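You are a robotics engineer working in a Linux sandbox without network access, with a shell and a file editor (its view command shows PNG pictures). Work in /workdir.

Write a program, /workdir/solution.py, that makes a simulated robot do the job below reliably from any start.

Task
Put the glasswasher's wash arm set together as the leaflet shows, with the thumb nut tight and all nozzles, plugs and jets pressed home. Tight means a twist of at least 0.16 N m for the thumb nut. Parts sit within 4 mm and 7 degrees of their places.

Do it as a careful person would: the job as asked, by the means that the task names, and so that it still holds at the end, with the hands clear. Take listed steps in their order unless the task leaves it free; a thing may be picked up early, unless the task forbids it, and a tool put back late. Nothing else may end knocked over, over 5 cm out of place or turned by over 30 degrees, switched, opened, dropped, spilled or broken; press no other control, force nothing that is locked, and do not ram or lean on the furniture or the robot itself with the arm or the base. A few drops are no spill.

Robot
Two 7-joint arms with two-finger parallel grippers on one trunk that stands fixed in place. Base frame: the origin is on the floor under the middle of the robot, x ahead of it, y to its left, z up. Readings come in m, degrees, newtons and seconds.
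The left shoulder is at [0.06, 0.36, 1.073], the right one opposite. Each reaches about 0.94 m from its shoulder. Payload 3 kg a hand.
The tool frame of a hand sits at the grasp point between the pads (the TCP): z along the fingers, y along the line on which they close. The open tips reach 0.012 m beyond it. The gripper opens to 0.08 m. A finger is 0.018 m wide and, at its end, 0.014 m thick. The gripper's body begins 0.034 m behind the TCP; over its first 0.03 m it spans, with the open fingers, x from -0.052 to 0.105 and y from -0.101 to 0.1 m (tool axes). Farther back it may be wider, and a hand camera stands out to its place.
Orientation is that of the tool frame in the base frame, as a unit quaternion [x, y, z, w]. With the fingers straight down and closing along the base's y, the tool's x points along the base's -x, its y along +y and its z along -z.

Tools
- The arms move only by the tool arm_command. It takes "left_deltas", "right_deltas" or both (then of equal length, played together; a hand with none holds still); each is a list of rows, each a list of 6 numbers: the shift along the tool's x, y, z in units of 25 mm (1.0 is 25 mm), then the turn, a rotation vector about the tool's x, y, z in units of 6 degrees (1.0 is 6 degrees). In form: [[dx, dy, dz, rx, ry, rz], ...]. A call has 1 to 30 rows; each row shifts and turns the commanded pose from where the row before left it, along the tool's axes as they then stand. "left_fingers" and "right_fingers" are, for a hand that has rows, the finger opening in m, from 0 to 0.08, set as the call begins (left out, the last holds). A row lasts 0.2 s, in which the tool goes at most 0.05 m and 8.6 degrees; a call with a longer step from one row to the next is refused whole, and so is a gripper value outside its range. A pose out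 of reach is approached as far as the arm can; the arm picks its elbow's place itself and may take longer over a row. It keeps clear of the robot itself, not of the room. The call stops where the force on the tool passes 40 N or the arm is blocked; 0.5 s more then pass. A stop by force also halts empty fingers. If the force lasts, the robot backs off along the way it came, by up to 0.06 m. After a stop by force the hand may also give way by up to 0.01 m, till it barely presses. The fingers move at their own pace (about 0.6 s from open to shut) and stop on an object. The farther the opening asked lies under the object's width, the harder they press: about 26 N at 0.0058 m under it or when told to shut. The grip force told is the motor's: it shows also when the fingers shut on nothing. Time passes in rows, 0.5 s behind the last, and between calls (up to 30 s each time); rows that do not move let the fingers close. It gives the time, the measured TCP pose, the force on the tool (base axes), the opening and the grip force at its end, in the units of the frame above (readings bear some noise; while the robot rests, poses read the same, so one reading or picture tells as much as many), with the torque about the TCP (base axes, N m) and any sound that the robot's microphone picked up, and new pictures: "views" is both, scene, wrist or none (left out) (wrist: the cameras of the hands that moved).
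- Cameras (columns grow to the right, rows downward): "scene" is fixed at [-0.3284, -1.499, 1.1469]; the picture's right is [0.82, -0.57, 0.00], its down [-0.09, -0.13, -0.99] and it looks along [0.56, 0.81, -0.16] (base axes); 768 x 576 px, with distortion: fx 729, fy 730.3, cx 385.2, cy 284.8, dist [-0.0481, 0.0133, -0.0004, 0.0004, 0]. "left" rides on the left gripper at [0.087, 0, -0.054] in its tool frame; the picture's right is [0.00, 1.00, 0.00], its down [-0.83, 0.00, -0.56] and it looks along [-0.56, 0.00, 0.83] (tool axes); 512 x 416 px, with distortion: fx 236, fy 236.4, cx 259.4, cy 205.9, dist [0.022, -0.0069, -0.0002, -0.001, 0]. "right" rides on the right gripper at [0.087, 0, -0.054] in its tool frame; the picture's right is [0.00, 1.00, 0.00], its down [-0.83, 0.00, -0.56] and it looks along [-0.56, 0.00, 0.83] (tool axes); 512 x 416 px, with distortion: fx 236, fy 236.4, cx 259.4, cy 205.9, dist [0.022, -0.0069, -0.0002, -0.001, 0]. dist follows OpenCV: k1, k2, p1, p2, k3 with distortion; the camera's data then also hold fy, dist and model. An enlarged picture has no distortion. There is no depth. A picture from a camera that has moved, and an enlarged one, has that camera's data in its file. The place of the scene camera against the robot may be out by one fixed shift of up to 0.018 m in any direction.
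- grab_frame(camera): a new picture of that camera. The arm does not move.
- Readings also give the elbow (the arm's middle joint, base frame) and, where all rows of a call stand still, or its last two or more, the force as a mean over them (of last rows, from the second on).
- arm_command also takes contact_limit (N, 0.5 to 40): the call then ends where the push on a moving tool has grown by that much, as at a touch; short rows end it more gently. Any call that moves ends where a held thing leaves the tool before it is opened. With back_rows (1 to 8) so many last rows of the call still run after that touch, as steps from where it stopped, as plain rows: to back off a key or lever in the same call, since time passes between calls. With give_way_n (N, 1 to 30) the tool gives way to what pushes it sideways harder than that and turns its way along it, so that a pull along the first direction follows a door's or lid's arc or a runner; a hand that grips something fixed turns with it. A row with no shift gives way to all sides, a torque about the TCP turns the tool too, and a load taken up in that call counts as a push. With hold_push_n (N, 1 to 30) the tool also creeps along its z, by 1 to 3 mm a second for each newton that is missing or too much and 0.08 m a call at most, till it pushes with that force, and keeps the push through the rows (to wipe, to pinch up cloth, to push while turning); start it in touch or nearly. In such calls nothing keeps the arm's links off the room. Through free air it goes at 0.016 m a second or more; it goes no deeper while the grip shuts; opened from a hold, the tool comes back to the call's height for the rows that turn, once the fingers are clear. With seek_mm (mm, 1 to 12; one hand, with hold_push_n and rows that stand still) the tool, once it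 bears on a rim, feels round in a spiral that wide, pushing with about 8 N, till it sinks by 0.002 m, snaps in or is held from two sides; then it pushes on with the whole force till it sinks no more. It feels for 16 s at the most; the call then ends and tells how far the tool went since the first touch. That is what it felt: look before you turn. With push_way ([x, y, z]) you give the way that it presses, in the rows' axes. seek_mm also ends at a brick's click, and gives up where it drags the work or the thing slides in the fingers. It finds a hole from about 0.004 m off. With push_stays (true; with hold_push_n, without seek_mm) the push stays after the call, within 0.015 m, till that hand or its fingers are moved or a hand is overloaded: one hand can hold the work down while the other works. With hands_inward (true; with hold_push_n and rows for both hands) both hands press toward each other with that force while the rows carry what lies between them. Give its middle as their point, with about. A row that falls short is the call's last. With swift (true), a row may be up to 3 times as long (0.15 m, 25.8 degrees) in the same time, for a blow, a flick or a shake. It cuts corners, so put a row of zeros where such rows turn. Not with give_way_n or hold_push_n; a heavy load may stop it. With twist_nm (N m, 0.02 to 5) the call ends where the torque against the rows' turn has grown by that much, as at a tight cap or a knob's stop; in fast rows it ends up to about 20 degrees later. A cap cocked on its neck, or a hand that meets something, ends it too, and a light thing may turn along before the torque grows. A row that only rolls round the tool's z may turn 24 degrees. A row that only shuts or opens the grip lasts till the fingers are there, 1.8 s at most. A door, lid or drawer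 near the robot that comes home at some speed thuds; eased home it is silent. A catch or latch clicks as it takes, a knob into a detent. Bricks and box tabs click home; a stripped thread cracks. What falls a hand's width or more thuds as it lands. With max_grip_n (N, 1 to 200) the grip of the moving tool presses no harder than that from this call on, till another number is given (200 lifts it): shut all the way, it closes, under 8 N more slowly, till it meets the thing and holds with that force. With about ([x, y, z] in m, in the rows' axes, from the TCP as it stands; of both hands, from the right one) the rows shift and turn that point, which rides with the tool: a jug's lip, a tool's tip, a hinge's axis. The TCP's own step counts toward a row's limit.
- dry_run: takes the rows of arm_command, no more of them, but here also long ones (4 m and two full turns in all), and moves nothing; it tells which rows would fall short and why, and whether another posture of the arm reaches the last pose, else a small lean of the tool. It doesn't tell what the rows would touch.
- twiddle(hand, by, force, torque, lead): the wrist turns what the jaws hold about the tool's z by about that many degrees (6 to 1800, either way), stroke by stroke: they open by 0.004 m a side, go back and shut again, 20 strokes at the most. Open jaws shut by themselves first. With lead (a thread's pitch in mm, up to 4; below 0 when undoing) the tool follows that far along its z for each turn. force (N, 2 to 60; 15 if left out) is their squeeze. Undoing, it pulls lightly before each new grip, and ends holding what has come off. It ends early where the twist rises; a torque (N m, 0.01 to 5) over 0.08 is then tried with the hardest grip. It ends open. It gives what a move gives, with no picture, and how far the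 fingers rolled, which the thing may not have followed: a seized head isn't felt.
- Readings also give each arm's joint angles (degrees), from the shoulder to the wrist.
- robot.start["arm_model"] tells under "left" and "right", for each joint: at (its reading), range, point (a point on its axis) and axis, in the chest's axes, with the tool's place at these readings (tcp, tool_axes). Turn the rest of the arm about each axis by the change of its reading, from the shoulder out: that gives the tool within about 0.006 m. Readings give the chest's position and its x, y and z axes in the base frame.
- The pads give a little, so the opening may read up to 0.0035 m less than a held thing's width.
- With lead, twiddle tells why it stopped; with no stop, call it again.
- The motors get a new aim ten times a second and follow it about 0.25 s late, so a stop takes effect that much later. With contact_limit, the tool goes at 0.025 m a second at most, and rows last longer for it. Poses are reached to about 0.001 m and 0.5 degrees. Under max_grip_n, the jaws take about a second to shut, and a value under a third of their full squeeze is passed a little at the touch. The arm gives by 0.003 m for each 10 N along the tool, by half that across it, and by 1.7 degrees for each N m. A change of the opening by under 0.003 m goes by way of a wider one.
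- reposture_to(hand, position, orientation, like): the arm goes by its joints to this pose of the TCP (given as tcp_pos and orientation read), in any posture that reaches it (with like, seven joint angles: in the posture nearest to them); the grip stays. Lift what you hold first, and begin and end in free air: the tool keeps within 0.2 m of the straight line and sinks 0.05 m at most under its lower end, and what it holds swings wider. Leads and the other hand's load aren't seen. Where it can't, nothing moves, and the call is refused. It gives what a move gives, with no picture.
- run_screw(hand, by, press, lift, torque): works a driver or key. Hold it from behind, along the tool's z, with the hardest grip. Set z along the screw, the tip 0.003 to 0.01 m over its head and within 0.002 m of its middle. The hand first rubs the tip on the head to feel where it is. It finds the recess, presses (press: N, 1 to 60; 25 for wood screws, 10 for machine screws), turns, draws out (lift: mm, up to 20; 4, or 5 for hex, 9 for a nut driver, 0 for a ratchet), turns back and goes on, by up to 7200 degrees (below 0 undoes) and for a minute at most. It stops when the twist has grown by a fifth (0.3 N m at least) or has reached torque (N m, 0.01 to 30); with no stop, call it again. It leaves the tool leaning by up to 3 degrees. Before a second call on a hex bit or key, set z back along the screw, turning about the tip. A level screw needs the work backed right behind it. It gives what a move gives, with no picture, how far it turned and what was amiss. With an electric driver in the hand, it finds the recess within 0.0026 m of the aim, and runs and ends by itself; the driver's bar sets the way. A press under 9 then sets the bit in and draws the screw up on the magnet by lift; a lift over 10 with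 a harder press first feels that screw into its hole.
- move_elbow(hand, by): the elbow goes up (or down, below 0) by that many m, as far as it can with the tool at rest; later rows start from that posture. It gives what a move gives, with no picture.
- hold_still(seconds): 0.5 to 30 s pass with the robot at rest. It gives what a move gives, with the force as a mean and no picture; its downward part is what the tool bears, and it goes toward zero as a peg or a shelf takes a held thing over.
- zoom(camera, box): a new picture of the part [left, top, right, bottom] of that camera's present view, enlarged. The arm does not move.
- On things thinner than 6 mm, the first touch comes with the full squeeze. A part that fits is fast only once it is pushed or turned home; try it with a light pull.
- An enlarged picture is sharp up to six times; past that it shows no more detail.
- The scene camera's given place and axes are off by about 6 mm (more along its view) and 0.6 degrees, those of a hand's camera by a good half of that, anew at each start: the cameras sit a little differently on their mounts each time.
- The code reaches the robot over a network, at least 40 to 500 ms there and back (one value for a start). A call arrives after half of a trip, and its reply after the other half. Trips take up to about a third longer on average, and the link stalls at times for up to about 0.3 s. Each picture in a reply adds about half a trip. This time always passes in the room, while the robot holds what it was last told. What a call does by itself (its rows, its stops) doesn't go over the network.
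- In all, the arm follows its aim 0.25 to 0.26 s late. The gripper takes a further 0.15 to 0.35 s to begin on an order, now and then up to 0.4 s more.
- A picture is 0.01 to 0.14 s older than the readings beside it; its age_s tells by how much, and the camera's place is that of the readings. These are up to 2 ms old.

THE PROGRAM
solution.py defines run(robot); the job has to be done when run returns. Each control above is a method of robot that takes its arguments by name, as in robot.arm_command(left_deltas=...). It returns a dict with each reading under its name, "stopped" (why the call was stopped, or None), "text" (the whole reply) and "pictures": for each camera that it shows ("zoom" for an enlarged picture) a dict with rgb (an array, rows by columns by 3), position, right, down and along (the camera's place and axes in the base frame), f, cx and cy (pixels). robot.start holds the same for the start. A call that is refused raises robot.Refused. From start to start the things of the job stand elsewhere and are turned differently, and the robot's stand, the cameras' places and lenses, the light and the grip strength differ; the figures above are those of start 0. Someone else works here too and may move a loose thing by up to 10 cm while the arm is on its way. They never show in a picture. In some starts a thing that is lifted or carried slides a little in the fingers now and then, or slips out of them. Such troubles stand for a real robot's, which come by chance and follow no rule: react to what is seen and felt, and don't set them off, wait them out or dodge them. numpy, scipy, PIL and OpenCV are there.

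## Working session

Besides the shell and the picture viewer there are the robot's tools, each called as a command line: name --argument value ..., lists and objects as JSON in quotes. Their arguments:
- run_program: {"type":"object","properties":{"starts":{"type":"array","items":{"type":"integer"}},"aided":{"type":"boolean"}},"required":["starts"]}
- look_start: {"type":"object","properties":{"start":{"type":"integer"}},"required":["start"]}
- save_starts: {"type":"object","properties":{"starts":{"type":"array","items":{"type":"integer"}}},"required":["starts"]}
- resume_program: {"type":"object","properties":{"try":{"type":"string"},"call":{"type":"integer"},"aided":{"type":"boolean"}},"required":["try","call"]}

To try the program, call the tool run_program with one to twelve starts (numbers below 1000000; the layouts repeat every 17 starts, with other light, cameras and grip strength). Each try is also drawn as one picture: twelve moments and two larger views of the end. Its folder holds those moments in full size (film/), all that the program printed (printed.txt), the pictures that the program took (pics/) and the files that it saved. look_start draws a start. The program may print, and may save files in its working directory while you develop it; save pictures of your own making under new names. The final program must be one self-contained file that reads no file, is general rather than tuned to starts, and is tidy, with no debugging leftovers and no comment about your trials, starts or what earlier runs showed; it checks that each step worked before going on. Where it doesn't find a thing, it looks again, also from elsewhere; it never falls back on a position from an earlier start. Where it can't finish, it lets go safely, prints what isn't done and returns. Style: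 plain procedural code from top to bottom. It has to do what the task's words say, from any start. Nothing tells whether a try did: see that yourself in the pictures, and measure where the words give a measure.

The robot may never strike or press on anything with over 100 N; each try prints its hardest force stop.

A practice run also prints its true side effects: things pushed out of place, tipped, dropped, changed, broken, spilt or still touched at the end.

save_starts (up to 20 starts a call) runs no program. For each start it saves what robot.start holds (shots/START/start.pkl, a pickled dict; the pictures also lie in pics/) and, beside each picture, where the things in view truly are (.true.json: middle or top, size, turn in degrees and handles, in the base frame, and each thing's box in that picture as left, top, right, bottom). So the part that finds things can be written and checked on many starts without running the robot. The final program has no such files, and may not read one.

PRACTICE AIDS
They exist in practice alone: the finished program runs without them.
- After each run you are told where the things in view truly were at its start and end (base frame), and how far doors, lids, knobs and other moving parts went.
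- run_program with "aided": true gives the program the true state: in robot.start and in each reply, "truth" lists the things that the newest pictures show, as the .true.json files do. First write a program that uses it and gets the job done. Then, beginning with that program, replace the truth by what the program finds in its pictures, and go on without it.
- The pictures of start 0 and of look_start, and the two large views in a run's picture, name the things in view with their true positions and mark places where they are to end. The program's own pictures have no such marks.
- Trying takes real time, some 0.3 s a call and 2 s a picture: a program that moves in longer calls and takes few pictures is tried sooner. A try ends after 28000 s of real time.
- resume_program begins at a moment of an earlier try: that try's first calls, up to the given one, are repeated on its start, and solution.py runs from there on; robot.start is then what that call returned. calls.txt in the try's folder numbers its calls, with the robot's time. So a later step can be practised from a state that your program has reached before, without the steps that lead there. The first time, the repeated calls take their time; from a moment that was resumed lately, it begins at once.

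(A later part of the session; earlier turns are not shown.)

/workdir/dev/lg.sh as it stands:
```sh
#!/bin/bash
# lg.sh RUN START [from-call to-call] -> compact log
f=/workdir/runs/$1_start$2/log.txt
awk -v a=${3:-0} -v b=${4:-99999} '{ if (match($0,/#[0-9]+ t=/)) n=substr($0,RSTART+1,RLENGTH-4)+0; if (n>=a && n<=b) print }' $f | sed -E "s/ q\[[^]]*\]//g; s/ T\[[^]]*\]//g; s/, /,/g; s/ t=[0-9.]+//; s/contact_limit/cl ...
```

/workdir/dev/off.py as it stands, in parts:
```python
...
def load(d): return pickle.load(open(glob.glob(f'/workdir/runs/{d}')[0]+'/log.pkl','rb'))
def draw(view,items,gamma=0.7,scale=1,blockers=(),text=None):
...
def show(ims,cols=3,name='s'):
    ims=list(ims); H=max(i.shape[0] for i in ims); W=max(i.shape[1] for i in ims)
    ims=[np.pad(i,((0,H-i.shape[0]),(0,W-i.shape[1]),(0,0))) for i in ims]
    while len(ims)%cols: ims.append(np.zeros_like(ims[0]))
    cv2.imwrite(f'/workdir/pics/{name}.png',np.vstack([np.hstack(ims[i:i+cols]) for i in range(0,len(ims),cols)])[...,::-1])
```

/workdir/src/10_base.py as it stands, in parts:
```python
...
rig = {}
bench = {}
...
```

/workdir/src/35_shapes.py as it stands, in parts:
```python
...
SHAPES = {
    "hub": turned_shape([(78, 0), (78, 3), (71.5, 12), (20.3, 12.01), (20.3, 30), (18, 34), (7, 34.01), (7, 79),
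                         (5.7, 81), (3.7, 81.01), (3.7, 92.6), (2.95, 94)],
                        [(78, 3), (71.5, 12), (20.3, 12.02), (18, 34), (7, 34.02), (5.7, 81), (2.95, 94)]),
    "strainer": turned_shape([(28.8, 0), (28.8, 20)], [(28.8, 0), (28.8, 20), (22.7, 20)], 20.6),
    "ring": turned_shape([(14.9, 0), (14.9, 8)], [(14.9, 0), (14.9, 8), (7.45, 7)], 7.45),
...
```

```bash
cd /workdir && sed -i 's/s\/contact_limit\/cl\//s\/contact_limit\/cl\/; s\/stopped in row ([0-9]+).*as much as was asked.*\/TOUCH\\1\/; s\/ g[0-9.]+ \/ \/; s\/fit see_in_hand\/ih\/; s\/fit follow_arm\/fa\/; s\/push_way=[^ ]*\/\//' dev/lg.sh; W=150 dev/lg.sh 010 0 325 480 | grep -vE "^ +<[a-z ]+ \[|examine|best_spin"
```

```text
  #325  n=6 cl=5 | l p[626.4,431.9,753.4] F[-0.5,-0.7,1.0] w42.0 
  #326  n=1 fingers=0.0 | l p[626.4,431.8,753.5] F[-0.5,-0.3,-0.2] w29.0 
  #327  n=2 | l p[626.4,431.8,753.5] F[-0.4,0.2,-0.2] w29.0 
  ih ring v[71] s=0.84 d[0.1,0.0,0.2] r[-0.6,-0.6,-0.0] err[0.7,0.0,0.6]
  #329  n=3 | l p[626.3,431.1,788.7] F[-0.1,-0.4,0.0] w29.0 
 > slide_on left <hub [662.0,-53.0,740.4]> P[662.0,-53.0,812.4]z[-0.0,0.0,1.0]y-105.0
  #330  n=15 | l p[663.2,-53.4,876.2] F[-0.5,-0.2,1.0] w29.0 
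  ih ring v[72] s=0.91 d[-0.2,-0.1,0.0] r[0.4,-0.6,0.0] err[-1.0,-1.4,0.3]
  fit over_spindle hub v[72] s=0.62 d[-1.7,-2.0,0.0] r[-0.0,0.0,0.0] err[-0.7,-1.0,0.4]
  #332  n=2 | l p[661.1,-55.4,862.7] F[0.2,0.1,0.6] w29.0 
  #333  n=2 | l p[661.2,-55.0,858.2] F[-0.8,-0.1,0.3] w29.0 
  #334  n=2 | l p[659.9,-54.9,854.7] F[0.1,-0.3,-0.1] w29.0 
  #335  n=2 | l p[659.9,-55.0,850.5] F[-0.2,-0.4,-0.3] w29.0 
  ih ring v[73] s=0.96 d[-0.0,-0.0,-0.1] r[0.2,-0.3,0.0] err[-0.5,-1.4,0.4]
  fit over_spindle hub v[73] s=0.47 d[-1.3,-1.9,0.0] r[-0.0,0.0,0.0] err[-0.3,-0.9,0.4]
  #337  n=2 | l p[659.9,-54.9,850.4] F[-0.3,0.1,1.5] w29.0 
  #338  n=8 cl=5 | l p[660.5,-54.5,825.5] F[-0.5,0.4,3.1] w29.0 
  #339  n=2 fingers=0.04 | l p[660.6,-54.3,824.4] F[0.5,0.5,0.7] w39.9 
  #340  n=8 | l p[660.6,-53.7,893.9] F[-0.1,0.4,0.2] w39.9 
  > seat_error <ring [662.0,-53.0,812.4]> v74
   fit seat_error ring v[74] s=0.61 d[0.3,-0.8,1.9] r[2.0,-0.6,-0.0] err[1.2,-0.0,4.3]
  < seat_error 0.0039 0.1s
> add_part nut
 > take left <nut [756.0,287.5,744.4]> P[756.0,287.5,771.4]z[-0.0,-0.0,-1.0]y135.0
  #342  n=1 fingers=0.045 | l p[660.5,-53.9,893.8] F[-0.1,-0.4,0.5] w45.1 
  #343  n=15 | l p[754.9,288.0,825.0] F[-0.4,0.6,-0.5] w45.1 
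  #345  n=2 | l p[753.9,287.2,801.6] F[-0.1,0.3,-0.6] w45.1 
  #346  n=2 | l p[754.7,288.2,795.8] F[-0.1,-0.5,-0.5] w45.1 
  #347  n=6 cl=5 | l p[755.2,287.3,770.9] F[0.2,-0.2,-0.1] w45.1 
  #348  n=1 fingers=0.0 | l p[755.3,287.8,771.0] F[0.4,-0.6,0.3] w32.5 
  #349  n=2 | l p[755.3,287.8,770.9] F[-0.1,-0.2,-0.1] w32.5 
  ih nut v[76] s=0.53 d[0.0,0.1,0.2] r[0.0,0.2,0.0] err[0.6,-0.8,0.6]
  #351  n=3 | l p[755.7,288.4,806.2] F[0.0,-0.1,-0.1] w32.5 
 > start_nut left <hub [662.0,-53.0,740.4]> P[662.0,-53.0,821.4]z[-0.0,0.0,1.0]y60.0
  #352  n=11 | l p[663.9,-54.0,890.4] F[0.2,0.0,-0.1] w32.5 
  ih nut v[77] s=0.62 d[-0.0,-0.1,0.1] r[0.0,-0.0,-0.0] err[0.6,0.4,0.9]
  fit over_spindle hub v[77] s=0.70 d[-0.1,-0.3,0.0] r[0.0,-0.0,-0.0] err[0.8,0.7,0.4]
  #354  n=2 | l p[664.0,-54.0,876.6] F[-0.3,0.4,-0.3] w32.5 
  #355  n=2 | l p[663.3,-53.2,873.1] F[0.1,0.3,-1.1] w32.5 
  #356  n=2 | l p[662.4,-52.8,868.9] F[0.1,-0.3,-0.1] w32.5 
  #357  n=2 | l p[661.9,-53.6,864.6] F[1.1,-0.7,0.6] w32.5 
  ih nut v[78] s=0.59 d[-0.1,-0.0,0.1] r[0.0,-0.1,-0.0] err[0.3,1.0,0.1]
  fit over_spindle hub v[78] s=0.69 d[-0.1,-0.1,-0.0] r[0.0,0.0,0.0] err[0.9,0.9,0.4]
  #359  n=2 | l p[662.5,-52.7,864.7] F[-0.2,0.2,0.1] w32.5 
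  #360  n=10 cl=3 | l p[661.8,-53.0,858.7] F[0.5,-2.6,-0.2] w32.5 TOUCH6
  #361  n=15 hold_push_n=4 about=(0.0004,0.0001,0.0266) | l p[660.6,-53.2,854.9] F[-3.7,-2.6,1.9] w32.5 
  #362  n=2 fingers=0.0435 | l p[660.6,-53.3,854.9] F[0.4,-0.3,-0.3] w43.6 
  #363  n=5 | l p[660.7,-51.2,881.9] F[0.6,-0.6,-0.7] w43.6 
> tighten_nut
 #364  n=1 fingers=0.048 | r p[332.2,-469.4,1071.1] F[-0.3,-0.3,0.6] w48.1 
 #365  n=28 | l p[327.3,471.1,1068.0] F[-0.1,-0.6,0.8] w43.6 
 #366  n=16 | r p[661.2,-50.4,888.0] F[-0.9,-0.4,0.6] w48.1 
 #367  n=2 | r p[661.1,-50.3,878.1] F[-0.5,1.3,-0.1] w48.1 
 #368  n=2 | r p[663.2,-51.9,868.5] F[0.3,0.4,0.9] w48.1 
 #369  n=2 | r p[661.9,-52.2,858.4] F[-0.5,0.0,-0.3] w48.1 
 #370  n=2 | r p[661.6,-53.4,848.4] F[0.1,0.2,0.2] w48.1 
 #371 twiddle hand=right by=1500 force=20 torque=0.25 lead=1.25 | r p[660.9,-54.1,845.2] F[-0.7,0.0,0.0] w51.1  fingers rolled: 1070.0 strokes: 7
 #372 twiddle hand=right by=1500 force=20 torque=0.25 lead=1.25 | r p[660.9,-53.8,842.8] F[0.6,-0.5,-0.4] w50.9 the twist at the wrist rose to the tor
 #373  n=2 fingers=0.0619 | r p[660.9,-53.8,842.8] F[0.1,0.4,0.2] w61.7 
 #374  n=8 | r p[660.5,-53.5,912.3] F[1.2,-0.1,0.0] w61.7 
 > seat_error <nut [662.0,-53.0,821.4]> v79
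  fit seat_error nut v[79] s=0.45 d[-0.3,-0.3,-2.5] r[0.9,-1.0,0.0] err[0.5,0.5,-0.1]
 < seat_error -0.0005 0.2s
> add_part nozzle
 > measure_hub
  #376  n=3 | r p[661.0,-52.9,911.1] F[-0.5,-0.5,-0.5] w61.7 
  #378  n=23 | r p[661.7,-53.3,910.9] F[-0.4,0.3,0.0] w61.7 
  fit measure_hub hub v[80,81] s=0.48 d[-0.1,-0.0,0.0] r[0.0,-0.0,-0.0] err[0.8,1.0,0.4]
 > take right <nozzle [600.0,-197.0,740.4]> P[599.9,-197.7,767.0]z[0.054,0.201,-0.978]y-105.0
  #380  n=1 fingers=0.0269 | r p[661.7,-53.2,911.0] F[-0.2,-0.3,0.2] w26.8 
  #381  n=9 | r p[600.8,-195.8,822.1] F[-0.3,-0.6,0.5] w26.8 
  #383  n=2 | r p[602.2,-195.2,797.2] F[-0.2,-0.3,0.4] w26.8 
  #384  n=2 | r p[600.6,-195.9,791.0] F[-0.1,0.9,0.1] w26.8 
  #385  n=6 cl=5 | r p[600.1,-196.8,766.9] F[-0.9,0.0,0.3] w26.8 
  #386  n=1 fingers=0.0 | r p[600.0,-196.7,766.9] F[0.2,0.0,-0.9] w14.2 
  #387  n=2 | r p[600.1,-196.7,766.9] F[-0.1,0.2,0.9] w14.2 
  ih nozzle v[83] s=0.79 d[0.1,0.4,0.3] r[-0.4,0.1,0.0] err[1.0,1.0,0.2]
  #389  n=3 | r p[600.2,-197.7,801.1] F[0.1,0.2,0.4] w14.2 
 > insert right <wash arm [661.8,-53.0,782.4]> P[681.7,-87.7,788.4]z[-0.0,-0.0,1.0]y44.9
  #390  n=7 | r p[680.3,-90.6,858.8] F[0.1,0.0,0.6] w14.2 
  ih nozzle v[84] s=0.84 d[-0.0,0.0,0.0] r[-0.0,-0.0,-0.0] err[0.4,1.5,0.9]
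  fa wash arm v[84] s=0.67 d[0.1,0.0,0.0] r[-0.2,0.0,0.5] err[0.9,0.0,0.3]
  #392  n=2 | r p[681.4,-89.8,840.1] F[-0.8,-0.9,-0.6] w14.2 
  #393  n=2 | r p[682.8,-89.4,837.1] F[-0.3,-0.5,-1.2] w14.2 
  #394  n=2 | r p[682.9,-89.5,832.8] F[0.5,0.2,0.6] w14.2 
  #395  n=2 | r p[682.8,-88.1,829.0] F[-0.2,0.2,0.2] w14.2 
  > peg_over_hole right <wash arm [661.8,-53.0,782.4]> [-0.04,0.0,0.016] 2 1.5
   ih nozzle v[85] s=0.83 d[0.1,0.0,0.0] r[0.0,-0.0,0.0] err[0.7,1.2,0.7]
   fa wash arm v[85] s=0.62 d[0.0,-0.0,0.0] r[-0.1,-0.1,-0.2] err[0.8,0.0,0.3]
  < peg_over_hole (P[661.8,-53.0,782.4]z[-0.001,0.002,1.0]y120.1,[0.001,-0.0014,0.0046],[-0.0935,-0.0061,0.0659]) 0.4s
  #397  n=2 | r p[682.2,-88.9,827.8] F[0.0,0.7,-0.3] w14.2 
  #398  n=14 cl=3 | r p[682.7,-88.5,823.6] F[-0.8,0.2,0.3] w14.2 TOUCH5
  > peg_over_hole right <wash arm [661.8,-53.0,782.4]> [-0.04,0.0,0.016] 3 4
   ih nozzle v[86] s=0.75 d[0.0,-0.0,0.0] r[-0.0,-0.0,-0.0] err[0.3,1.7,0.2]
   fa wash arm v[86] s=0.56 d[-0.2,0.1,0.6] r[0.4,0.3,1.6] err[0.7,1.0,0.9]
  < peg_over_hole (P[661.7,-52.9,783.0]z[0.005,-0.006,1.0]y121.7,[0.0007,0.0001,-0.001],[-0.0934,-0.0015,0.0608]) 0.4s
  #400  n=2 | r p[681.9,-88.9,832.4] F[0.4,0.3,-0.4] w14.2 
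  #401  n=2 | r p[682.8,-88.2,840.3] F[0.1,0.5,-0.6] w14.2 
  #402  n=2 | r p[682.4,-87.8,836.5] F[-1.2,0.2,-0.4] w14.2 
  #403  n=2 | r p[682.3,-87.7,833.6] F[0.2,0.7,-0.6] w14.2 
  #404  n=2 | r p[683.3,-89.2,829.6] F[-0.7,0.1,-0.3] w14.2 
  > peg_over_hole right <wash arm [661.8,-53.0,782.4]> [-0.04,0.0,0.016] 2 1.5
   ih nozzle v[87] s=0.83 d[0.0,-0.0,0.0] r[-0.0,-0.0,-0.0] err[0.2,1.1,0.0]
   fa wash arm v[87] s=0.65 d[-0.3,-0.1,0.2] r[0.3,-0.0,0.3] err[0.5,0.8,0.5]
  < peg_over_hole (P[661.6,-53.1,782.6]z[-0.001,-0.005,1.0]y122.0,[-0.0001,-0.0004,0.005],[-0.0945,-0.0017,0.0665]) 0.4s
  #406  n=2 | r p[683.6,-88.2,827.8] F[0.9,0.8,0.8] w14.2 
  #407  n=14 cl=3 | r p[683.3,-88.1,820.7] F[0.6,-1.1,-0.4] w14.2 TOUCH8
  > peg_over_hole right <wash arm [661.8,-53.0,782.4]> [-0.04,0.0,0.016] 3 4
   ih nozzle v[88] s=0.72 d[0.1,-0.0,-0.0] r[-0.0,-0.0,0.0] err[0.2,1.1,0.3]
   fa wash arm v[88] s=0.51 d[0.1,0.0,-0.1] r[-0.5,0.1,0.4] err[0.9,1.1,0.2]
  < peg_over_hole (P[661.9,-53.0,782.3]z[0.001,0.009,1.0]y122.5,[0.0007,-0.0001,-0.0038],[-0.0947,-0.0028,0.0559]) 0.4s
  > push_down right 12
   #409  n=9 hold_push_n=12  | r p[684.5,-87.9,812.7] F[-0.8,-0.3,12.7] w14.2  heard: snap
  < push_down True 0.0s
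  #410  n=1 cl=6 | r p[684.3,-87.8,812.7] F[1.9,-1.1,9.6] w14.2 
  #411  n=2 fingers=0.0252 | r p[684.4,-87.8,813.6] F[-0.2,-1.0,0.2] w25.1 
  #412  n=7 | r p[681.1,-87.4,857.2] F[0.5,0.9,0.5] w25.1 
> add_part nozzle
 > take right <nozzle [718.4,-371.8,744.4]> P[717.8,-371.9,771.0]z[0.201,0.054,-0.978]y-165.0
  #413  n=1 fingers=0.0269 | r p[681.4,-87.4,857.2] F[-0.3,0.3,0.0] w27.0 
  #414  n=15 | r p[717.9,-372.4,826.9] F[-0.4,0.3,0.1] w27.0 
  #416  n=2 | r p[717.5,-371.2,801.8] F[-0.2,0.3,0.8] w27.0 
  #417  n=2 | r p[717.4,-371.2,795.7] F[0.0,0.2,0.6] w27.0 
  #418  n=6 cl=5 | r p[718.4,-371.2,771.3] F[0.2,-0.2,0.2] w27.0 
  #419  n=1 fingers=0.0 | r p[718.3,-371.1,771.1] F[-0.5,-0.6,0.0] w13.8 
  #420  n=2 | r p[718.3,-371.1,771.1] F[0.2,0.4,0.0] w13.8 
  ih nozzle v[90] s=0.77 d[0.3,0.4,0.3] r[0.7,0.4,0.0] err[0.9,0.3,0.2]
  #422  n=3 | r p[718.7,-369.8,805.2] F[-0.5,0.2,-0.5] w13.8 
 > insert right <wash arm [661.8,-53.0,782.4]> P[640.4,-19.3,788.4]z[-0.0,-0.0,1.0]y-72.5
  #423  n=13 | r p[639.8,-19.2,859.6] F[0.8,-1.0,0.2] w13.8 
  ih nozzle v[91] s=0.89 d[-0.0,-0.0,-0.0] r[0.0,-0.0,0.0] err[0.3,-0.4,0.9]
  fa wash arm v[91] s=0.61 d[0.0,-0.0,0.1] r[-1.2,-0.8,3.5] err[0.7,1.2,0.4]
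  #425  n=2 | r p[636.4,-20.2,839.8] F[0.0,-0.3,-0.5] w13.8 
  #426  n=2 | r p[637.7,-19.0,836.3] F[-0.3,-0.1,-0.2] w13.8 
  #427  n=2 | r p[638.7,-19.4,831.4] F[-1.2,0.8,-0.2] w13.8 
  #428  n=2 | r p[638.1,-19.9,827.3] F[1.6,0.7,0.7] w13.8 
  > peg_over_hole right <wash arm [661.8,-53.0,782.4]> [0.04,0.0,0.016] 2 1.5
   ih nozzle v[92] s=0.76 d[0.0,0.0,-0.0] r[0.0,0.0,-0.0] err[-0.2,-0.4,0.8]
   fa wash arm v[92] s=0.45 d[-0.0,0.1,-0.1] r[-0.3,-0.2,-0.2] err[0.8,1.1,0.2]
  < peg_over_hole (P[661.8,-52.9,782.3]z[-0.003,0.005,1.0]y125.8,[0.0,0.0004,0.0033],[0.0951,0.0043,0.0625]) 0.4s
  #430  n=2 | r p[638.9,-20.6,826.6] F[-0.3,-0.6,0.0] w13.8 
  #431  n=14 cl=3 | r p[638.8,-19.3,823.9] F[0.8,0.6,-0.4] w13.8 TOUCH5
  > peg_over_hole right <wash arm [661.8,-53.0,782.4]> [0.04,0.0,0.016] 3 4
   ih nozzle v[93] s=0.73 d[0.0,0.1,-0.0] r[-0.0,-0.0,0.0] err[-0.3,-0.3,0.2]
   fa wash arm v[93] s=0.55 d[-0.0,-0.1,0.3] r[-0.6,-0.6,-2.0] err[0.7,0.0,0.6]
  < peg_over_hole (P[661.8,-53.1,782.7]z[-0.01,0.01,1.0]y123.8,[0.0008,0.0003,-0.0004],[0.0936,0.0076,0.062]) 0.4s
  #433  n=2 | r p[638.3,-19.6,833.2] F[0.6,0.0,0.8] w13.8 
  #434  n=2 | r p[639.2,-20.5,840.8] F[-0.5,0.3,-0.1] w13.8 
  #435  n=2 | r p[639.2,-20.5,837.4] F[-0.2,0.6,1.2] w13.8 
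  #436  n=2 | r p[639.4,-21.6,833.5] F[-0.4,0.3,0.6] w13.8 
  #437  n=2 | r p[639.6,-20.8,829.0] F[-0.5,-0.2,0.0] w13.8 
  > peg_over_hole right <wash arm [661.8,-53.0,782.4]> [0.04,0.0,0.016] 2 1.5
   ih nozzle v[94] s=0.78 d[0.0,-0.1,0.1] r[0.0,0.0,-0.0] err[-0.5,-0.0,0.5]
   fa wash arm v[94] s=0.54 d[-0.3,-0.2,0.2] r[-0.2,-0.5,-0.3] err[0.4,-0.2,0.5]
  < peg_over_hole (P[661.6,-53.3,782.6]z[-0.008,0.004,1.0]y123.5,[-0.0011,0.0005,0.0047],[0.0924,0.0071,0.0661]) 0.4s
  #439  n=2 | r p[639.6,-20.3,827.4] F[-0.1,-0.2,0.4] w13.8 
  #440  n=14 cl=3 | r p[639.0,-20.2,820.2] F[0.5,-1.5,-0.3] w13.8 TOUCH9
  > peg_over_hole right <wash arm [661.8,-53.0,782.4]> [0.04,0.0,0.016] 3 4
   ih nozzle v[95] s=0.75 d[0.1,0.0,0.0] r[0.0,-0.0,0.0] err[-0.1,-0.6,0.5]
   fa wash arm v[95] s=0.47 d[-0.2,0.0,-0.2] r[0.3,-1.0,0.7] err[0.4,0.9,0.1]
  < peg_over_hole (P[661.6,-53.0,782.2]z[-0.018,-0.006,1.0]y124.2,[-0.0005,0.0002,-0.004],[0.0937,0.0023,0.0567]) 0.4s
  > push_down right 12
   #442  n=9 hold_push_n=12  | r p[640.2,-19.2,812.3] F[0.9,-1.9,12.5] w13.8  heard: snap
  < push_down True 0.0s
  #443  n=1 cl=6 | r p[640.3,-19.1,812.6] F[0.3,-1.1,4.4] w13.7 TOUCH1
  #444  n=2 fingers=0.0247 | r p[640.1,-19.0,811.5] F[0.7,0.1,0.4] w25.1 
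  #445  n=7 | r p[638.6,-20.3,857.5] F[0.3,0.2,-0.3] w25.1 
> add_part nozzle
 > take right <nozzle [548.1,-371.3,744.4]> P[548.0,-371.9,771.0]z[0.054,0.201,-0.978]y-105.0
  #446  n=1 fingers=0.0269 | r p[638.6,-20.4,857.4] F[0.6,0.0,-0.8] w26.9 
  #447  n=20 | r p[546.7,-373.6,820.0] F[-0.4,0.7,0.9] w26.9 
  #449  n=2 | r p[548.5,-370.8,802.2] F[0.1,0.6,-0.1] w26.9 
  #450  n=2 | r p[548.4,-370.9,796.3] F[-0.3,-0.3,-0.1] w26.9 
  #451  n=6 cl=5 | r p[549.0,-371.5,772.8] F[-0.1,1.1,1.6] w26.9 
  #452  n=1 fingers=0.0 | r p[548.9,-371.5,772.9] F[0.3,-0.3,-0.1] w13.8 
  #453  n=2 | r p[548.9,-371.5,772.9] F[0.4,0.2,0.6] w13.8 
  ih nozzle v[97] s=0.73 d[-0.7,0.9,0.3] r[-0.1,2.7,0.0] err[0.3,1.3,0.2]
  #455  n=3 | r p[548.0,-370.4,807.0] F[0.3,-0.2,0.3] w13.8 
 > insert right <wash arm [661.8,-53.0,782.4]> P[700.6,-110.1,788.4]z[-0.0,-0.0,1.0]y49.2
  #456  n=9 | r p[700.9,-110.2,863.2] F[0.7,-0.1,-0.2] w13.8 
  ih nozzle v[98] s=0.83 d[-0.0,0.0,0.0] r[-0.0,-0.0,-0.0] err[0.1,1.1,0.4]
  fa wash arm v[98] s=0.62 d[0.0,-0.1,-0.1] r[0.1,0.0,-3.7] err[0.9,0.9,0.2]
  #458  n=2 | r p[697.1,-112.2,844.1] F[0.0,0.9,0.4] w13.8 
  #459  n=2 | r p[697.7,-113.6,839.5] F[-1.0,0.3,0.5] w13.8 
  #460  n=2 | r p[697.2,-114.8,835.3] F[0.0,0.8,-0.4] w13.8 
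  #461  n=2 | r p[697.2,-114.5,831.8] F[-0.1,-0.5,-0.1] w13.8 
  > peg_over_hole right <wash arm [661.8,-53.0,782.4]> [-0.069,0.0,0.016] 2 1.5
   ih nozzle v[99] s=0.79 d[-0.0,-0.0,0.0] r[-0.1,-0.0,-0.0] err[-0.0,0.8,0.3]
   fa wash arm v[99] s=0.63 d[0.1,0.0,-0.0] r[-0.0,0.0,-0.4] err[0.9,1.0,0.3]
  < peg_over_hole (P[661.9,-53.0,782.4]z[0.0,0.001,1.0]y120.1,[0.0003,-0.0005,0.0053],[-0.0949,-0.0031,0.0676]) 0.4s
  #463  n=2 | r p[697.0,-114.1,830.9] F[-0.7,0.3,0.3] w13.8 
  #464  n=14 cl=3 | r p[696.6,-114.0,820.5] F[0.4,-0.9,0.6] w13.8 TOUCH10
  > peg_over_hole right <wash arm [661.8,-53.0,782.4]> [-0.069,0.0,0.016] 3 4
   ih nozzle v[100] s=0.75 d[0.1,0.0,0.0] r[-0.0,0.0,-0.0] err[-0.2,1.2,0.9]
   fa wash arm v[100] s=0.91 d[0.1,0.0,0.1] r[1.1,1.0,0.4] err[1.1,0.8,-0.6]
  < peg_over_hole (P[661.9,-53.0,782.5]z[0.017,-0.02,1.0]y120.5,[0.0008,-0.0001,-0.0043],[-0.0922,-0.0016,0.0611]) 0.3s
  > push_down right 12
   #466  n=9 hold_push_n=12  | r p[697.9,-113.7,813.0] F[-0.2,0.2,12.9] w13.8  heard: snap
  < push_down True 0.0s
  #467  n=1 cl=6 | r p[696.8,-114.3,813.1] F[1.0,0.3,6.9] w13.8 
  #468  n=2 fingers=0.0248 | r p[696.6,-114.6,813.9] F[0.2,-0.2,-0.2] w24.7 
  #469  n=7 | r p[695.1,-114.5,859.0] F[-1.1,-0.7,-0.5] w24.7 
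> add_part nozzle
 > take right <nozzle [565.0,-405.5,744.4]> P[565.0,-405.5,769.4]z[0.0,0.0,-1.0]y-135.0
  #470  n=1 fingers=0.0269 | r p[695.2,-114.4,858.9] F[-0.3,-0.5,0.8] w26.7 
  #471  n=11 | r p[565.4,-405.6,825.8] F[0.4,-0.1,-0.1] w26.7 
  #473  n=2 | r p[566.4,-404.0,800.9] F[1.0,-0.1,0.5] w26.7 
  #474  n=2 | r p[565.8,-404.0,793.7] F[0.1,-0.2,0.8] w26.7 
  #475  n=6 cl=5 | r p[566.1,-405.2,769.4] F[0.3,-0.1,-0.1] w26.7 
  #476  n=1 fingers=0.0 | r p[566.0,-405.2,769.4] F[0.2,-0.8,-0.7] w14.0 
  #477  n=2 | r p[566.0,-405.2,769.4] F[0.0,0.5,0.2] w14.0 
  ih nozzle v[102] s=0.83 d[0.6,1.0,0.2] r[-0.2,1.1,0.0] err[0.9,1.0,0.1]
  #479  n=3 | r p[566.0,-405.4,804.6] F[0.2,-0.6,0.1] w14.0 
 > insert right <wash arm [661.8,-53.0,782.4]> P[626.8,6.4,788.4]z[-0.0,-0.0,1.0]y60.5
  #480  n=14 | r p[624.0,4.2,858.3] F[-0.2,-0.4,-0.3] w14.0 
  ih nozzle v[103] s=0.90 d[0.0,0.0,0.0] r[-0.0,-0.0,-0.0] err[-0.3,2.6,-0.4]
  fa wash arm v[103] s=0.92 d[0.0,0.0,0.0] r[0.3,0.2,-0.2] err[0.9,0.9,0.3]
```

```bash
cd /workdir && cat > dev/rec.py <<'EOF'
from off import *
class Rec:
    def __init__(s,run,start):
        s.views={}; s.fits=[]; s.states=[]; s.truth={}
        with open(f'/workdir/runs/{run}_start{start}/rec.pkl','rb') as f:
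            while True:
                try: r=pickle.load(f)
                except Exception: break
                if r['what']=='view': s.views[r['view']['id']]=r
                elif r['what']=='fit': s.fits.append(r)
                else: s.states.append(r)
    def view(s,i):
        r=s.views[i]; return dict(r['view'],rgb=cv2.imdecode(r['jpg'],1))
    def state(s,n,tag=None):
        st=[x for x in s.states if x['n']<=n and tag in(None,x['tag'])][-1]
        st=pickle.loads(pickle.dumps(st)); bench.clear(); bench.update(st['bench']); rig.update(st['rig']); rig['reading']=st['reading']; return st
    def fits_of(s,i): return [f for f in s.fits if f['ids'] and f['ids'][-1]==i or (len(f['ids'])>1 and i in f['ids'])]
    def pic(s,i,scale=1,last=True,plain=False):
        v=s.view(i); F=[f for f in s.fits_of(i) if f['kind']!='other']
        if last: F=list({f['kind']:f for f in F}.values())
        return draw(v,[] if plain else [(SHAPES[f['kind']],f['place']) for f in F],scale=scale*512/v['rgb'].shape[1],text=f"v{i} #{s.views[i]['n']} "+' '.join(f"{f['kind']} {f['support']:.2f}" for f in F))
if __name__=='__main__':
    # rec.py RUN START ids cols scale [plain]
    R=Rec(sys.argv[1],sys.argv[2]); ids=[]
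    for p in sys.argv[3].split(','):
        a,*b=map(int,p.split('-')); ids+=range(a,(b or [a])[0]+1)
    show([R.pic(i,float(sys.argv[5]) if len(sys.argv)>5 else 1,plain=len(sys.argv)>6) for i in ids],int(sys.argv[4]) if len(sys.argv)>4 else 3)
EOF
W=150 dev/lg.sh 010 0 670 745 | grep -vE "^ +<[a-z ]+ \[|examine|best_spin|n=2 \||> peg_over" | tail -75
```

```text
  #670  n=6 cl=5 | r p[633.0,-396.9,768.8] F[0.6,-0.2,0.4] w24.6 
  #671  n=1 fingers=0.0 | r p[632.9,-397.1,769.0] F[0.4,-0.3,1.1] w11.3 
  ih jet v[143] s=0.83 d[0.1,0.6,0.2] r[0.9,0.5,-0.0] err?
  #674  n=3 | r p[632.8,-397.8,803.7] F[0.3,-0.2,-0.5] w11.3 
 > insert right <rinse arm [661.8,-53.0,798.4]> P[711.6,-23.2,803.4]z[-0.0,-0.0,1.0]y-14.1
  #675  n=12 | r p[710.0,-21.9,871.9] F[0.6,-0.1,0.3] w11.3 
  ih jet v[144] s=0.87 d[-0.0,-0.1,-0.0] r[0.0,-0.0,0.0] err?
  fa rinse arm v[144] s=0.81 d[-0.0,-0.1,-0.0] r[-0.0,0.2,-2.6] err[0.8,0.9,0.4]
   ih jet v[145] s=0.84 d[-0.0,0.0,0.0] r[-0.0,0.0,-0.0] err?
   fa rinse arm v[145] s=0.88 d[-0.1,-0.1,-0.1] r[0.1,0.0,0.2] err[0.8,0.8,0.3]
  < peg_over_hole (P[661.8,-53.2,798.3]z[0.001,-0.001,1.0]y28.6,[0.0007,-0.0006,0.0047],[-0.082,-0.0037,0.0837]) 0.3s
  #683  n=14 cl=3 | r p[713.3,-25.3,832.2] F[0.4,-0.7,0.1] w11.3 TOUCH8
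   ih jet v[146] s=0.78 d[-0.0,0.0,0.0] r[0.0,-0.0,0.0] err?
   fa rinse arm v[146] s=0.87 d[-0.0,-0.1,-0.1] r[-0.5,1.5,-0.3] err[1.0,1.0,0.3]
  < peg_over_hole (P[661.8,-53.1,798.3]z[0.026,0.009,1.0]y28.3,[0.0002,-0.0001,-0.0026],[-0.085,-0.0032,0.0737]) 0.3s
  #685  n=3 | r p[713.7,-24.7,845.1] F[0.4,-0.5,-0.4] w11.3 
   ih jet v[147] s=0.85 d[-0.0,-0.0,-0.0] r[-0.0,0.0,-0.0] err?
   fa rinse arm v[147] s=0.98 d[-0.1,-0.0,-0.1] r[0.0,-0.0,0.2] err[0.7,0.9,0.3]
  < peg_over_hole (P[661.7,-53.1,798.3]z[-0.0,-0.0,1.0]y28.5,[0.0024,0.0005,0.0042],[-0.0807,-0.0026,0.0827]) 0.4s
  #692  n=14 cl=3 | r p[714.4,-25.4,833.2] F[-0.2,-0.1,0.1] w11.3 TOUCH7
   ih jet v[148] s=0.80 d[-0.0,0.0,0.0] r[-0.1,0.1,-0.0] err?
   fa rinse arm v[148] s=0.96 d[-0.1,-0.1,-0.1] r[-0.4,1.0,-0.7] err[0.9,1.0,0.3]
  < peg_over_hole (P[661.8,-53.1,798.3]z[0.018,0.006,1.0]y27.8,[0.0008,-0.0001,-0.0022],[-0.0829,-0.0043,0.0756]) 0.4s
  #694  n=3 | r p[714.8,-23.6,844.0] F[-0.2,-0.4,0.8] w11.3 
   ih jet v[149] s=0.82 d[0.0,-0.0,0.0] r[-0.0,0.1,-0.0] err?
   fa rinse arm v[149] s=0.98 d[-0.0,-0.0,-0.0] r[0.1,-0.1,0.4] err[0.8,1.0,0.4]
  < peg_over_hole (P[661.8,-53.0,798.4]z[-0.003,-0.002,1.0]y28.1,[0.0037,0.0009,0.0042],[-0.0792,-0.0027,0.0828]) 0.4s
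  #701  n=14 cl=3 | r p[716.7,-23.0,834.5] F[0.6,0.2,1.2] w11.3 TOUCH6
   ih jet v[150] s=0.82 d[-0.0,-0.0,0.0] r[-0.0,0.1,-0.0] err?
   fa rinse arm v[150] s=0.86 d[-0.1,-0.1,-0.1] r[-1.0,2.2,0.1] err[1.0,1.0,-0.7]
  < peg_over_hole (P[661.7,-53.1,798.3]z[0.038,0.018,0.999]y28.2,[0.004,0.0002,0.0007],[-0.0831,-0.0028,0.0745]) 0.3s
  #703  n=3 | r p[715.8,-23.7,845.3] F[-0.8,0.8,-0.2] w11.3 
   ih jet v[151] s=0.80 d[-0.0,-0.0,0.0] r[-0.0,0.1,-0.0] err?
   fa rinse arm v[151] s=0.79 d[-0.1,-0.0,-0.1] r[-0.1,0.1,0.2] err[0.7,1.0,0.3]
  < peg_over_hole (P[661.7,-53.0,798.3]z[0.002,0.002,1.0]y28.5,[0.0021,0.0,0.0041],[-0.0818,-0.0027,0.0816]) 0.4s
  #710  n=14 cl=3 | r p[714.5,-23.8,833.0] F[-1.0,0.0,0.0] w11.3 TOUCH7
   ih jet v[152] s=0.56 d[-0.1,0.0,-0.0] r[0.0,0.0,-0.0] err?
   ih jet v[152] s=0.86 d[-1.8,-0.9,0.3] r[-2.4,4.6,-0.1] err?
   fa rinse arm v[152] s=0.86 d[-0.1,-0.1,-0.1] r[-0.5,1.1,0.5] err[0.9,1.0,0.3]
  < peg_over_hole (P[661.7,-53.1,798.3]z[0.019,0.008,1.0]y29.0,[-0.0003,0.0,-0.002],[-0.0828,-0.0024,0.0745]) 0.4s
  #712  n=3 | r p[713.5,-25.4,844.2] F[-0.3,0.5,-0.3] w11.3 
   ih jet v[153] s=0.90 d[0.0,-0.0,0.0] r[-0.0,0.0,-0.0] err?
   fa rinse arm v[153] s=0.87 d[-0.1,-0.1,-0.1] r[0.0,0.0,-0.3] err[0.8,0.9,0.3]
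  < peg_over_hole (P[661.8,-53.1,798.3]z[0.0,-0.0,1.0]y28.6,[0.0037,-0.0004,0.0037],[-0.0843,-0.0032,0.0739]) 0.4s
  #719  n=14 cl=3 | r p[716.9,-22.6,834.5] F[-0.7,-0.2,1.0] w11.3 TOUCH6
   ih jet v[154] s=0.86 d[0.1,0.0,0.0] r[0.0,-0.1,0.0] err?
   fa rinse arm v[154] s=0.92 d[-0.0,-0.0,-0.0] r[-1.2,2.2,0.3] err[1.1,1.1,0.4]
  < peg_over_hole (P[661.8,-53.0,798.4]z[0.037,0.022,0.999]y29.0,[0.0043,-0.0002,0.0008],[-0.0867,-0.0026,0.067]) 0.4s
  #721  n=3 | r p[715.7,-23.3,844.2] F[-0.2,0.1,-0.2] w11.3 
   ih jet v[155] s=0.85 d[-0.0,-0.0,-0.0] r[-0.0,-0.0,0.0] err?
   fa rinse arm v[155] s=0.84 d[-0.0,-0.0,-0.1] r[-0.0,0.1,-0.3] err[0.8,0.9,0.3]
  < peg_over_hole (P[661.8,-53.1,798.3]z[0.001,0.0,1.0]y28.7,[0.0011,-0.0002,0.0044],[-0.0868,-0.0038,0.0746]) 0.4s
  #728  n=14 cl=3 | r p[714.0,-23.0,834.5] F[0.3,0.6,0.1] w11.3 TOUCH6
   ih jet v[156] s=0.66 d[-0.0,0.0,0.0] r[-0.0,0.0,-0.0] err?
   ih jet v[156] s=0.67 d[-0.2,-0.1,0.2] r[0.0,-0.1,-0.0] err?
   fa rinse arm v[156] s=0.95 d[-0.0,0.0,-0.0] r[-1.3,2.3,-0.1] err[1.1,1.1,0.4]
  < peg_over_hole (P[661.8,-53.0,798.4]z[0.039,0.023,0.999]y28.6,[0.0012,0.0011,0.0006],[-0.0897,-0.002,0.0668]) 0.4s
  !! TROUBLE insert the jet did not go into its hole
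> survey
 #731  n=12 | l p[690.1,267.4,1150.9] F[-0.2,-0.2,0.1] w31.7 
 #732  n=13 | r p[687.9,-342.7,1153.9] F[0.1,-0.6,0.4] w11.3 
 #737  n=8 | l p[670.6,13.6,1151.5] F[-0.4,0.4,-0.2] w31.7 
 #742  n=8 | l p[688.9,267.0,1151.0] F[0.1,-0.4,-0.5] w31.7 
```

```bash
cd /workdir/dev && python3 rec.py 010 0 145,146,148,150,152,156 3 0.9
```

```text
(no output)
```

View /workdir/pics/s.png

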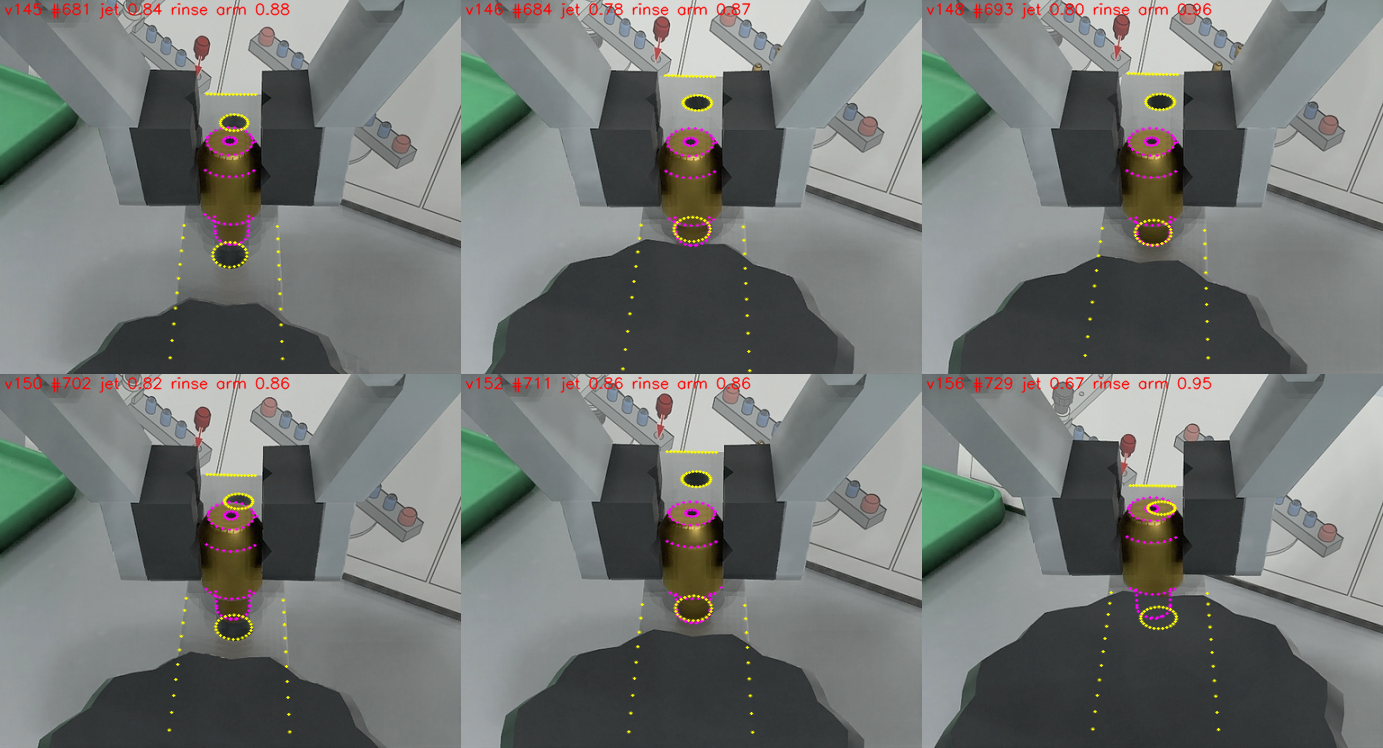

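```bash
cd /workdir && grep -E "add_part|< peg_over_hole|< push_down|TROUBLE|> press_home|> spin" runs/010_start0/log.txt | sed -n '/add_part nozzle/,$p' | python3 -c "
import sys,re,numpy as np
o='';k=0
for l in sys.stdin:
    if 'peg_over' in l:
        m=re.findall(r'\[([-0-9., ]+)\]',l); f=np.array(eval(m[2]))*1000; z=np.array(eval(m[1])); k+=1
        o+=f' ({f[0]:.1f},{f[1]:.1f},{f[2]:.1f})'+(f't{np.degrees(np.hypot(*z[:2])):.1f};' if k%2==0 else '>')
    elif 'push_down' in l: o+=' '+l.split()[2]
    elif 'add_part' in l: print(o[:330]); o=l.split()[2]; k=0
    else: o+=' !!'
print(o)" | head -16; W=150 dev/lg.sh 010 6 60 130 | grep -vE "^ +<[a-z ]+ \[|examine|best_spin|n=2 \||n=8 \|" | head -60; grep -nE "TROUBLE|add_part|> take|> put_down|<ring .*on" runs/010_start6/log.txt | cut -c1-120
```

```text
nozzle (1.0,-1.4,4.6)> (0.7,0.1,-1.0)t0.4; (-0.1,-0.4,5.0)> (0.7,-0.1,-3.8)t0.5; True
nozzle (0.0,0.4,3.3)> (0.8,0.3,-0.4)t0.8; (-1.1,0.5,4.7)> (-0.5,0.2,-4.0)t1.1; True
nozzle (0.3,-0.5,5.3)> (0.8,-0.1,-4.3)t1.5; True
nozzle (0.1,-1.6,3.6)> (-0.9,-0.9,-0.3)t2.6; (1.4,-0.0,4.2)> (2.0,-0.2,-4.5)t1.6; True
nozzle (0.3,-0.4,3.5)> (0.7,-0.1,-4.0)t2.2; True
nozzle (0.1,-1.1,3.1)> (0.6,0.2,-3.1)t1.3; (3.0,-1.1,4.3)> (1.8,-1.8,-0.3)t2.7; (0.1,1.0,3.9)> (0.2,-3.7,-0.3)t2.5; (1.2,-1.5,5.1)> (0.1,2.7,-0.4)t2.4; (1.6,1.9,3.6)> (1.1,0.4,-4.2)t2.2; True
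plug (0.3,-1.2,3.8)> (0.9,4.8,-0.6)t2.6; (0.5,2.9,2.7)> (1.3,-3.8,-0.3)t2.7; (-0.7,-1.8,4.3)> (-1.1,-0.8,-1.5)t2.5; (2.2,0.4,3.4)> (1.3,-0.1,-3.7)t2.0; True
plug (-1.4,0.6,4.7)> (-1.9,-2.8,-5.3)t1.7; False True
jet (0.7,-0.6,4.7)> (0.2,-0.1,-2.6)t1.6; (2.4,0.5,4.2)> (0.8,-0.1,-2.2)t1.1; (3.7,0.9,4.2)> (4.0,0.2,0.7)t2.4; (2.1,0.0,4.1)> (-0.3,0.0,-2.0)t1.2; (3.7,-0.4,3.7)> (4.3,-0.2,0.8)t2.5; (1.1,-0.2,4.4)> (1.2,1.1,0.6)t2.6; !!
jet (0.6,-0.5,3.6)> (-0.3,-0.1,-2.1)t2.3; (2.8,0.8,4.5)> (2.4,0.1,1.0)t2.2; (-1.1,0.5,3.0)> (-0.2,-0.0,-0.7)t0.5; (1.2,0.2,5.4)> (2.2,-0.8,0.8)t2.2; (-0.0,0.5,4.8)> (-0.6,-2.9,-2.2)t1.3; (1.4,-2.4,4.6)> (2.0,2.9,0.9)t2.3; !!
jet (-0.1,-0.8,4.3)> (0.3,-0.0,-0.9)t0.2; (1.1,-0.0,3.8)> (0.9,0.0,-2.4)t1.8; (2.1,-0.4,4.9)> (3.6,0.3,0.6)t1.8; (0.3,1.1,3.5)> (-0.2,-0.0,-1.5)t1.6; (3.1,-0.0,4.7)> (4.1,0.0,0.0)t1.0; (1.0,0.5,3.1)> (0.2,0.1,-2.5)t0.7; !!
jet (-0.1,-0.8,3.8)> (0.1,-0.0,-2.1)t1.7; (2.1,1.3,4.7)> (2.7,1.3,0.5)t1.5; (-0.2,-1.4,4.3)> (0.4,-0.1,0.1)t0.2; True
jet (0.3,0.7,5.2)> (0.3,0.1,-2.2)t1.9; (2.3,0.3,5.2)> (2.4,-0.6,0.6)t2.2; (0.1,0.1,4.2)> (0.4,0.2,-2.4)t1.2; (1.5,0.4,5.1)> (1.4,0.3,-2.4)t2.3; (2.7,-0.5,4.6)> (3.2,-0.5,0.3)t0.8; (0.7,0.7,4.5)> (1.3,0.2,-1.5)t0.3; True
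jet (0.7,0.1,1.4)> (0.8,-0.0,-3.1)t2.6; (2.6,0.6,5.8)> (3.2,-0.6,-0.3)t2.4; (0.0,3.3,2.9)> (1.0,-2.3,-0.6)t2.4; (-0.9,-0.4,4.7)> (0.4,2.9,-0.7)t2.4; (-0.6,0.6,4.3)> (1.4,-5.3,-0.3)t2.4; (-2.0,-2.0,4.1)> (-0.2,2.3,-0.4)t2.7; !!
jet (0.9,-1.0,3.5)> (0.6,0.1,-3.2)t2.3; (1.9,0.6,4.7)> (2.9,0.2,-0.3)t2.4; (0.3,0.0,2.8)> (1.0,2.2,-0.2)t2.5; (-1.5,0.1,3.8)> (0.3,-2.3,-1.0)t2.2; (0.1,0.3,3.4)> (0.8,-2.1,-0.4)t2.5; (-0.5,0.1,3.8)> (-0.8,2.1,-0.5)t2.6; !!
  #61  n=17 cl=5 | l p[564.1,67.0,806.7] F[0.3,0.7,-0.2] w56.2 
  #62  n=2 fingers=0.0672 | l p[564.3,67.3,806.5] F[-0.3,0.4,0.5] w67.5 
  > seat_error <strainer [565.1,64.3,752.4]> v17
   fit seat_error strainer v[17] s=0.93 d[-0.9,-0.2,-2.2] r[-0.3,-0.7,0.0] err[0.0,0.1,0.2]
  < seat_error -0.0002 0.2s
> add_part ring
 > take right <ring [410.4,137.5,740.4]> P[410.7,136.3,756.8]z[-0.105,0.393,-0.914]y-75.0
  #65  n=1 fingers=0.0417 | r p[329.5,-469.0,1067.6] F[0.5,-0.3,0.5] w42.0 
  #66  n=14 | l p[327.7,469.2,1073.4] F[-0.5,-0.3,-0.1] w67.5 
  #67  n=18 | r p[407.6,135.8,808.7] F[0.4,-0.5,0.0] w42.0 
  #71  n=6 cl=5 | r p[409.0,137.2,755.0] F[-0.6,0.1,-0.3] w42.0 
  #72  n=1 fingers=0.0 | r p[409.0,137.2,755.0] F[0.1,-0.3,-0.9] w29.2 
  ih ring v[19] s=0.90 d[-0.1,0.5,0.2] r[-0.2,0.1,0.0] err[-0.8,-1.0,0.6]
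  #75  n=3 | r p[410.7,137.1,789.5] F[0.5,-1.1,0.7] w29.2 
 > slide_on right <hub [565.1,64.3,740.4]> P[565.1,64.3,774.4]z[-0.0,0.0,1.0]y-30.0
  ih ring v[20] s=0.98 d[0.1,0.0,-0.0] r[-0.1,0.0,-0.0] err[-0.4,-0.7,0.3]
  fit over_spindle hub v[20] s=0.94 d[-1.8,-1.0,-0.0] r[-0.0,0.0,-0.0] err[-0.7,-0.7,0.4]
  ih ring v[21] s=0.94 d[-0.0,0.1,0.0] r[-0.0,-0.0,0.0] err[-1.2,-0.6,0.8]
  fit over_spindle hub v[21] s=0.86 d[-1.8,-0.9,-0.0] r[0.0,-0.0,0.0] err[-0.7,-0.6,0.4]
  #84  n=14 cl=5 | r p[563.8,63.9,818.1] F[0.4,0.0,-0.6] w29.2 TOUCH11
  #85  n=5 cl=8 | r p[563.8,63.8,815.8] F[3.9,2.9,-1.0] w28.8 TOUCH3
  #86  n=4 cl=8 | r p[563.7,63.5,813.2] F[2.0,0.8,-0.4] w28.7 TOUCH3
  #87  n=5 | r p[560.8,63.4,858.8] F[-0.5,0.9,-0.6] w28.1 
  !! TROUBLE slide_on the ring caught on the spindle
> survey
 #88  n=9 | l p[544.2,305.0,1155.9] F[0.1,0.2,-0.7] w67.5 
 #89  n=13 | r p[542.9,-303.2,1154.5] F[0.5,-0.8,0.2] w28.1 
 < recognise None 27.3s
> add_part ring
 > slide_on right <hub [565.1,64.3,740.4]> P[565.1,64.3,774.4]z[-0.0,0.0,1.0]y-30.0
  #110  n=9 | l p[327.1,468.7,1068.2] F[-0.2,0.3,-0.2] w67.5 
  #111  n=13 | r p[564.1,65.6,876.9] F[0.1,0.0,-0.2] w27.4 
  ih ring v[26] s=0.22 d[0.1,-0.0,-0.0] r[-0.1,0.0,-0.0] err[-1.8,-4.1,6.7]
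  ih ring v[26] s=0.96 d[1.1,3.5,-5.8] r[-2.3,0.5,-0.0] err[-0.9,-0.4,0.9]
  fit over_spindle hub v[26] s=0.93 d[-2.0,-0.9,0.0] r[-0.0,0.0,0.0] err[-0.9,-0.7,0.4]
  ih ring v[27] s=0.92 d[0.0,0.0,0.0] r[0.0,-0.0,0.0] err[-0.9,-1.2,0.2]
  fit over_spindle hub v[27] s=0.87 d[-1.8,-0.8,-0.0] r[0.0,-0.0,-0.0] err[-0.7,-0.6,0.4]
  #119  n=15 cl=5 | r p[562.7,59.4,831.4] F[-0.5,-0.5,-1.8] w27.4 TOUCH9
  #120  n=8 cl=8 | r p[562.9,59.5,830.4] F[0.2,-0.4,-0.6] w27.4 TOUCH3
  #121  n=8 cl=8 | r p[562.7,59.4,830.0] F[0.8,2.2,0.4] w27.4 TOUCH3
  #122  n=4 | r p[563.3,56.8,861.6] F[-1.2,0.8,0.1] w0.0 stopped in row 4 (right hand): the held thing left the tool; the commanded pose is now the me
  !! TROUBLE slide_on the ring caught on the spindle
> survey
 #124  n=12 | r p[570.2,-216.0,1153.8] F[-0.4,0.0,0.3] w0.0 
45:> add_part strainer
51: > take left <strainer [603.4, 543.6, 740.4]> P[602.3, 544.3, 767.0]z[0.352, -0.203, -0.914]y150.0
84:> add_part ring
86: > take right <ring [410.4, 137.5, 740.4]> P[410.7, 136.3, 756.8]z[-0.105, 0.393, -0.914]y-75.0
117:  !! TROUBLE slide_on the ring caught on the spindle
145:> add_part ring
164:  !! TROUBLE slide_on the ring caught on the spindle
241:> add_part ring
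243: > take left <ring [672.8, 315.4, 744.4]> P[672.8, 315.4, 758.2]z[0.0, 0.0, -1.0]y120.0
276:> add_part wash arm
278: > take left <wash arm [473.8, 329.6, 752.7]> P[463.7, 289.3, 770.0]z[-0.126, 0.003, -0.992]y73.2
311:  !! TROUBLE slide_on the wash arm caught on the spindle
323:    <ring [565.1, 64.3, 774.4]> [-0.0, 0.0, 1.0] on
348:    <ring [565.1, 64.3, 774.4]> [-0.0, 0.0, 1.0] on
373:    <ring [565.1, 64.3, 774.4]> [-0.0, 0.0, 1.0] on
387:> add_part wash arm
394:  !! TROUBLE slide_on the hub is not where it was
406:    <ring [565.1, 64.3, 774.4]> [-0.0, 0.0, 1.0] on
431:    <ring [565.1, 64.3, 774.4]> [-0.0, 0.0, 1.0] on
447:> add_part wash arm
471:  !! TROUBLE slide_on the wash arm caught on the spindle
483:    <ring [563.2, 63.7, 774.4]> [0.0, 0.0, 1.0] on
508:    <ring [563.2, 63.7, 774.4]> [0.0, 0.0, 1.0] on
533:    <ring [563.2, 63.7, 774.4]> [0.0, 0.0, 1.0] on
548:> add_part wash arm
567:  !! TROUBLE slide_on the wash arm caught on the spindle
579:    <ring [563.2, 63.7, 774.4]> [0.0, 0.0, 1.0] on
604:    <ring [563.2, 63.7, 774.4]> [0.0, 0.0, 1.0] on
629:    <ring [563.2, 63.7, 774.4]> [0.0, 0.0, 1.0] on
644:> add_part wash arm
662:  !! TROUBLE slide_on the wash arm caught on the spindle
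674:    <ring [563.2, 63.7, 774.4]> [0.0, 0.0, 1.0] on
699:    <ring [563.2, 63.7, 774.4]> [0.0, 0.0, 1.0] on
723:    <ring [563.2, 63.7, 774.4]> [0.0, 0.0, 1.0] on
738:> add_part wash arm
757:  !! TROUBLE slide_on the wash arm caught on the spindle
```

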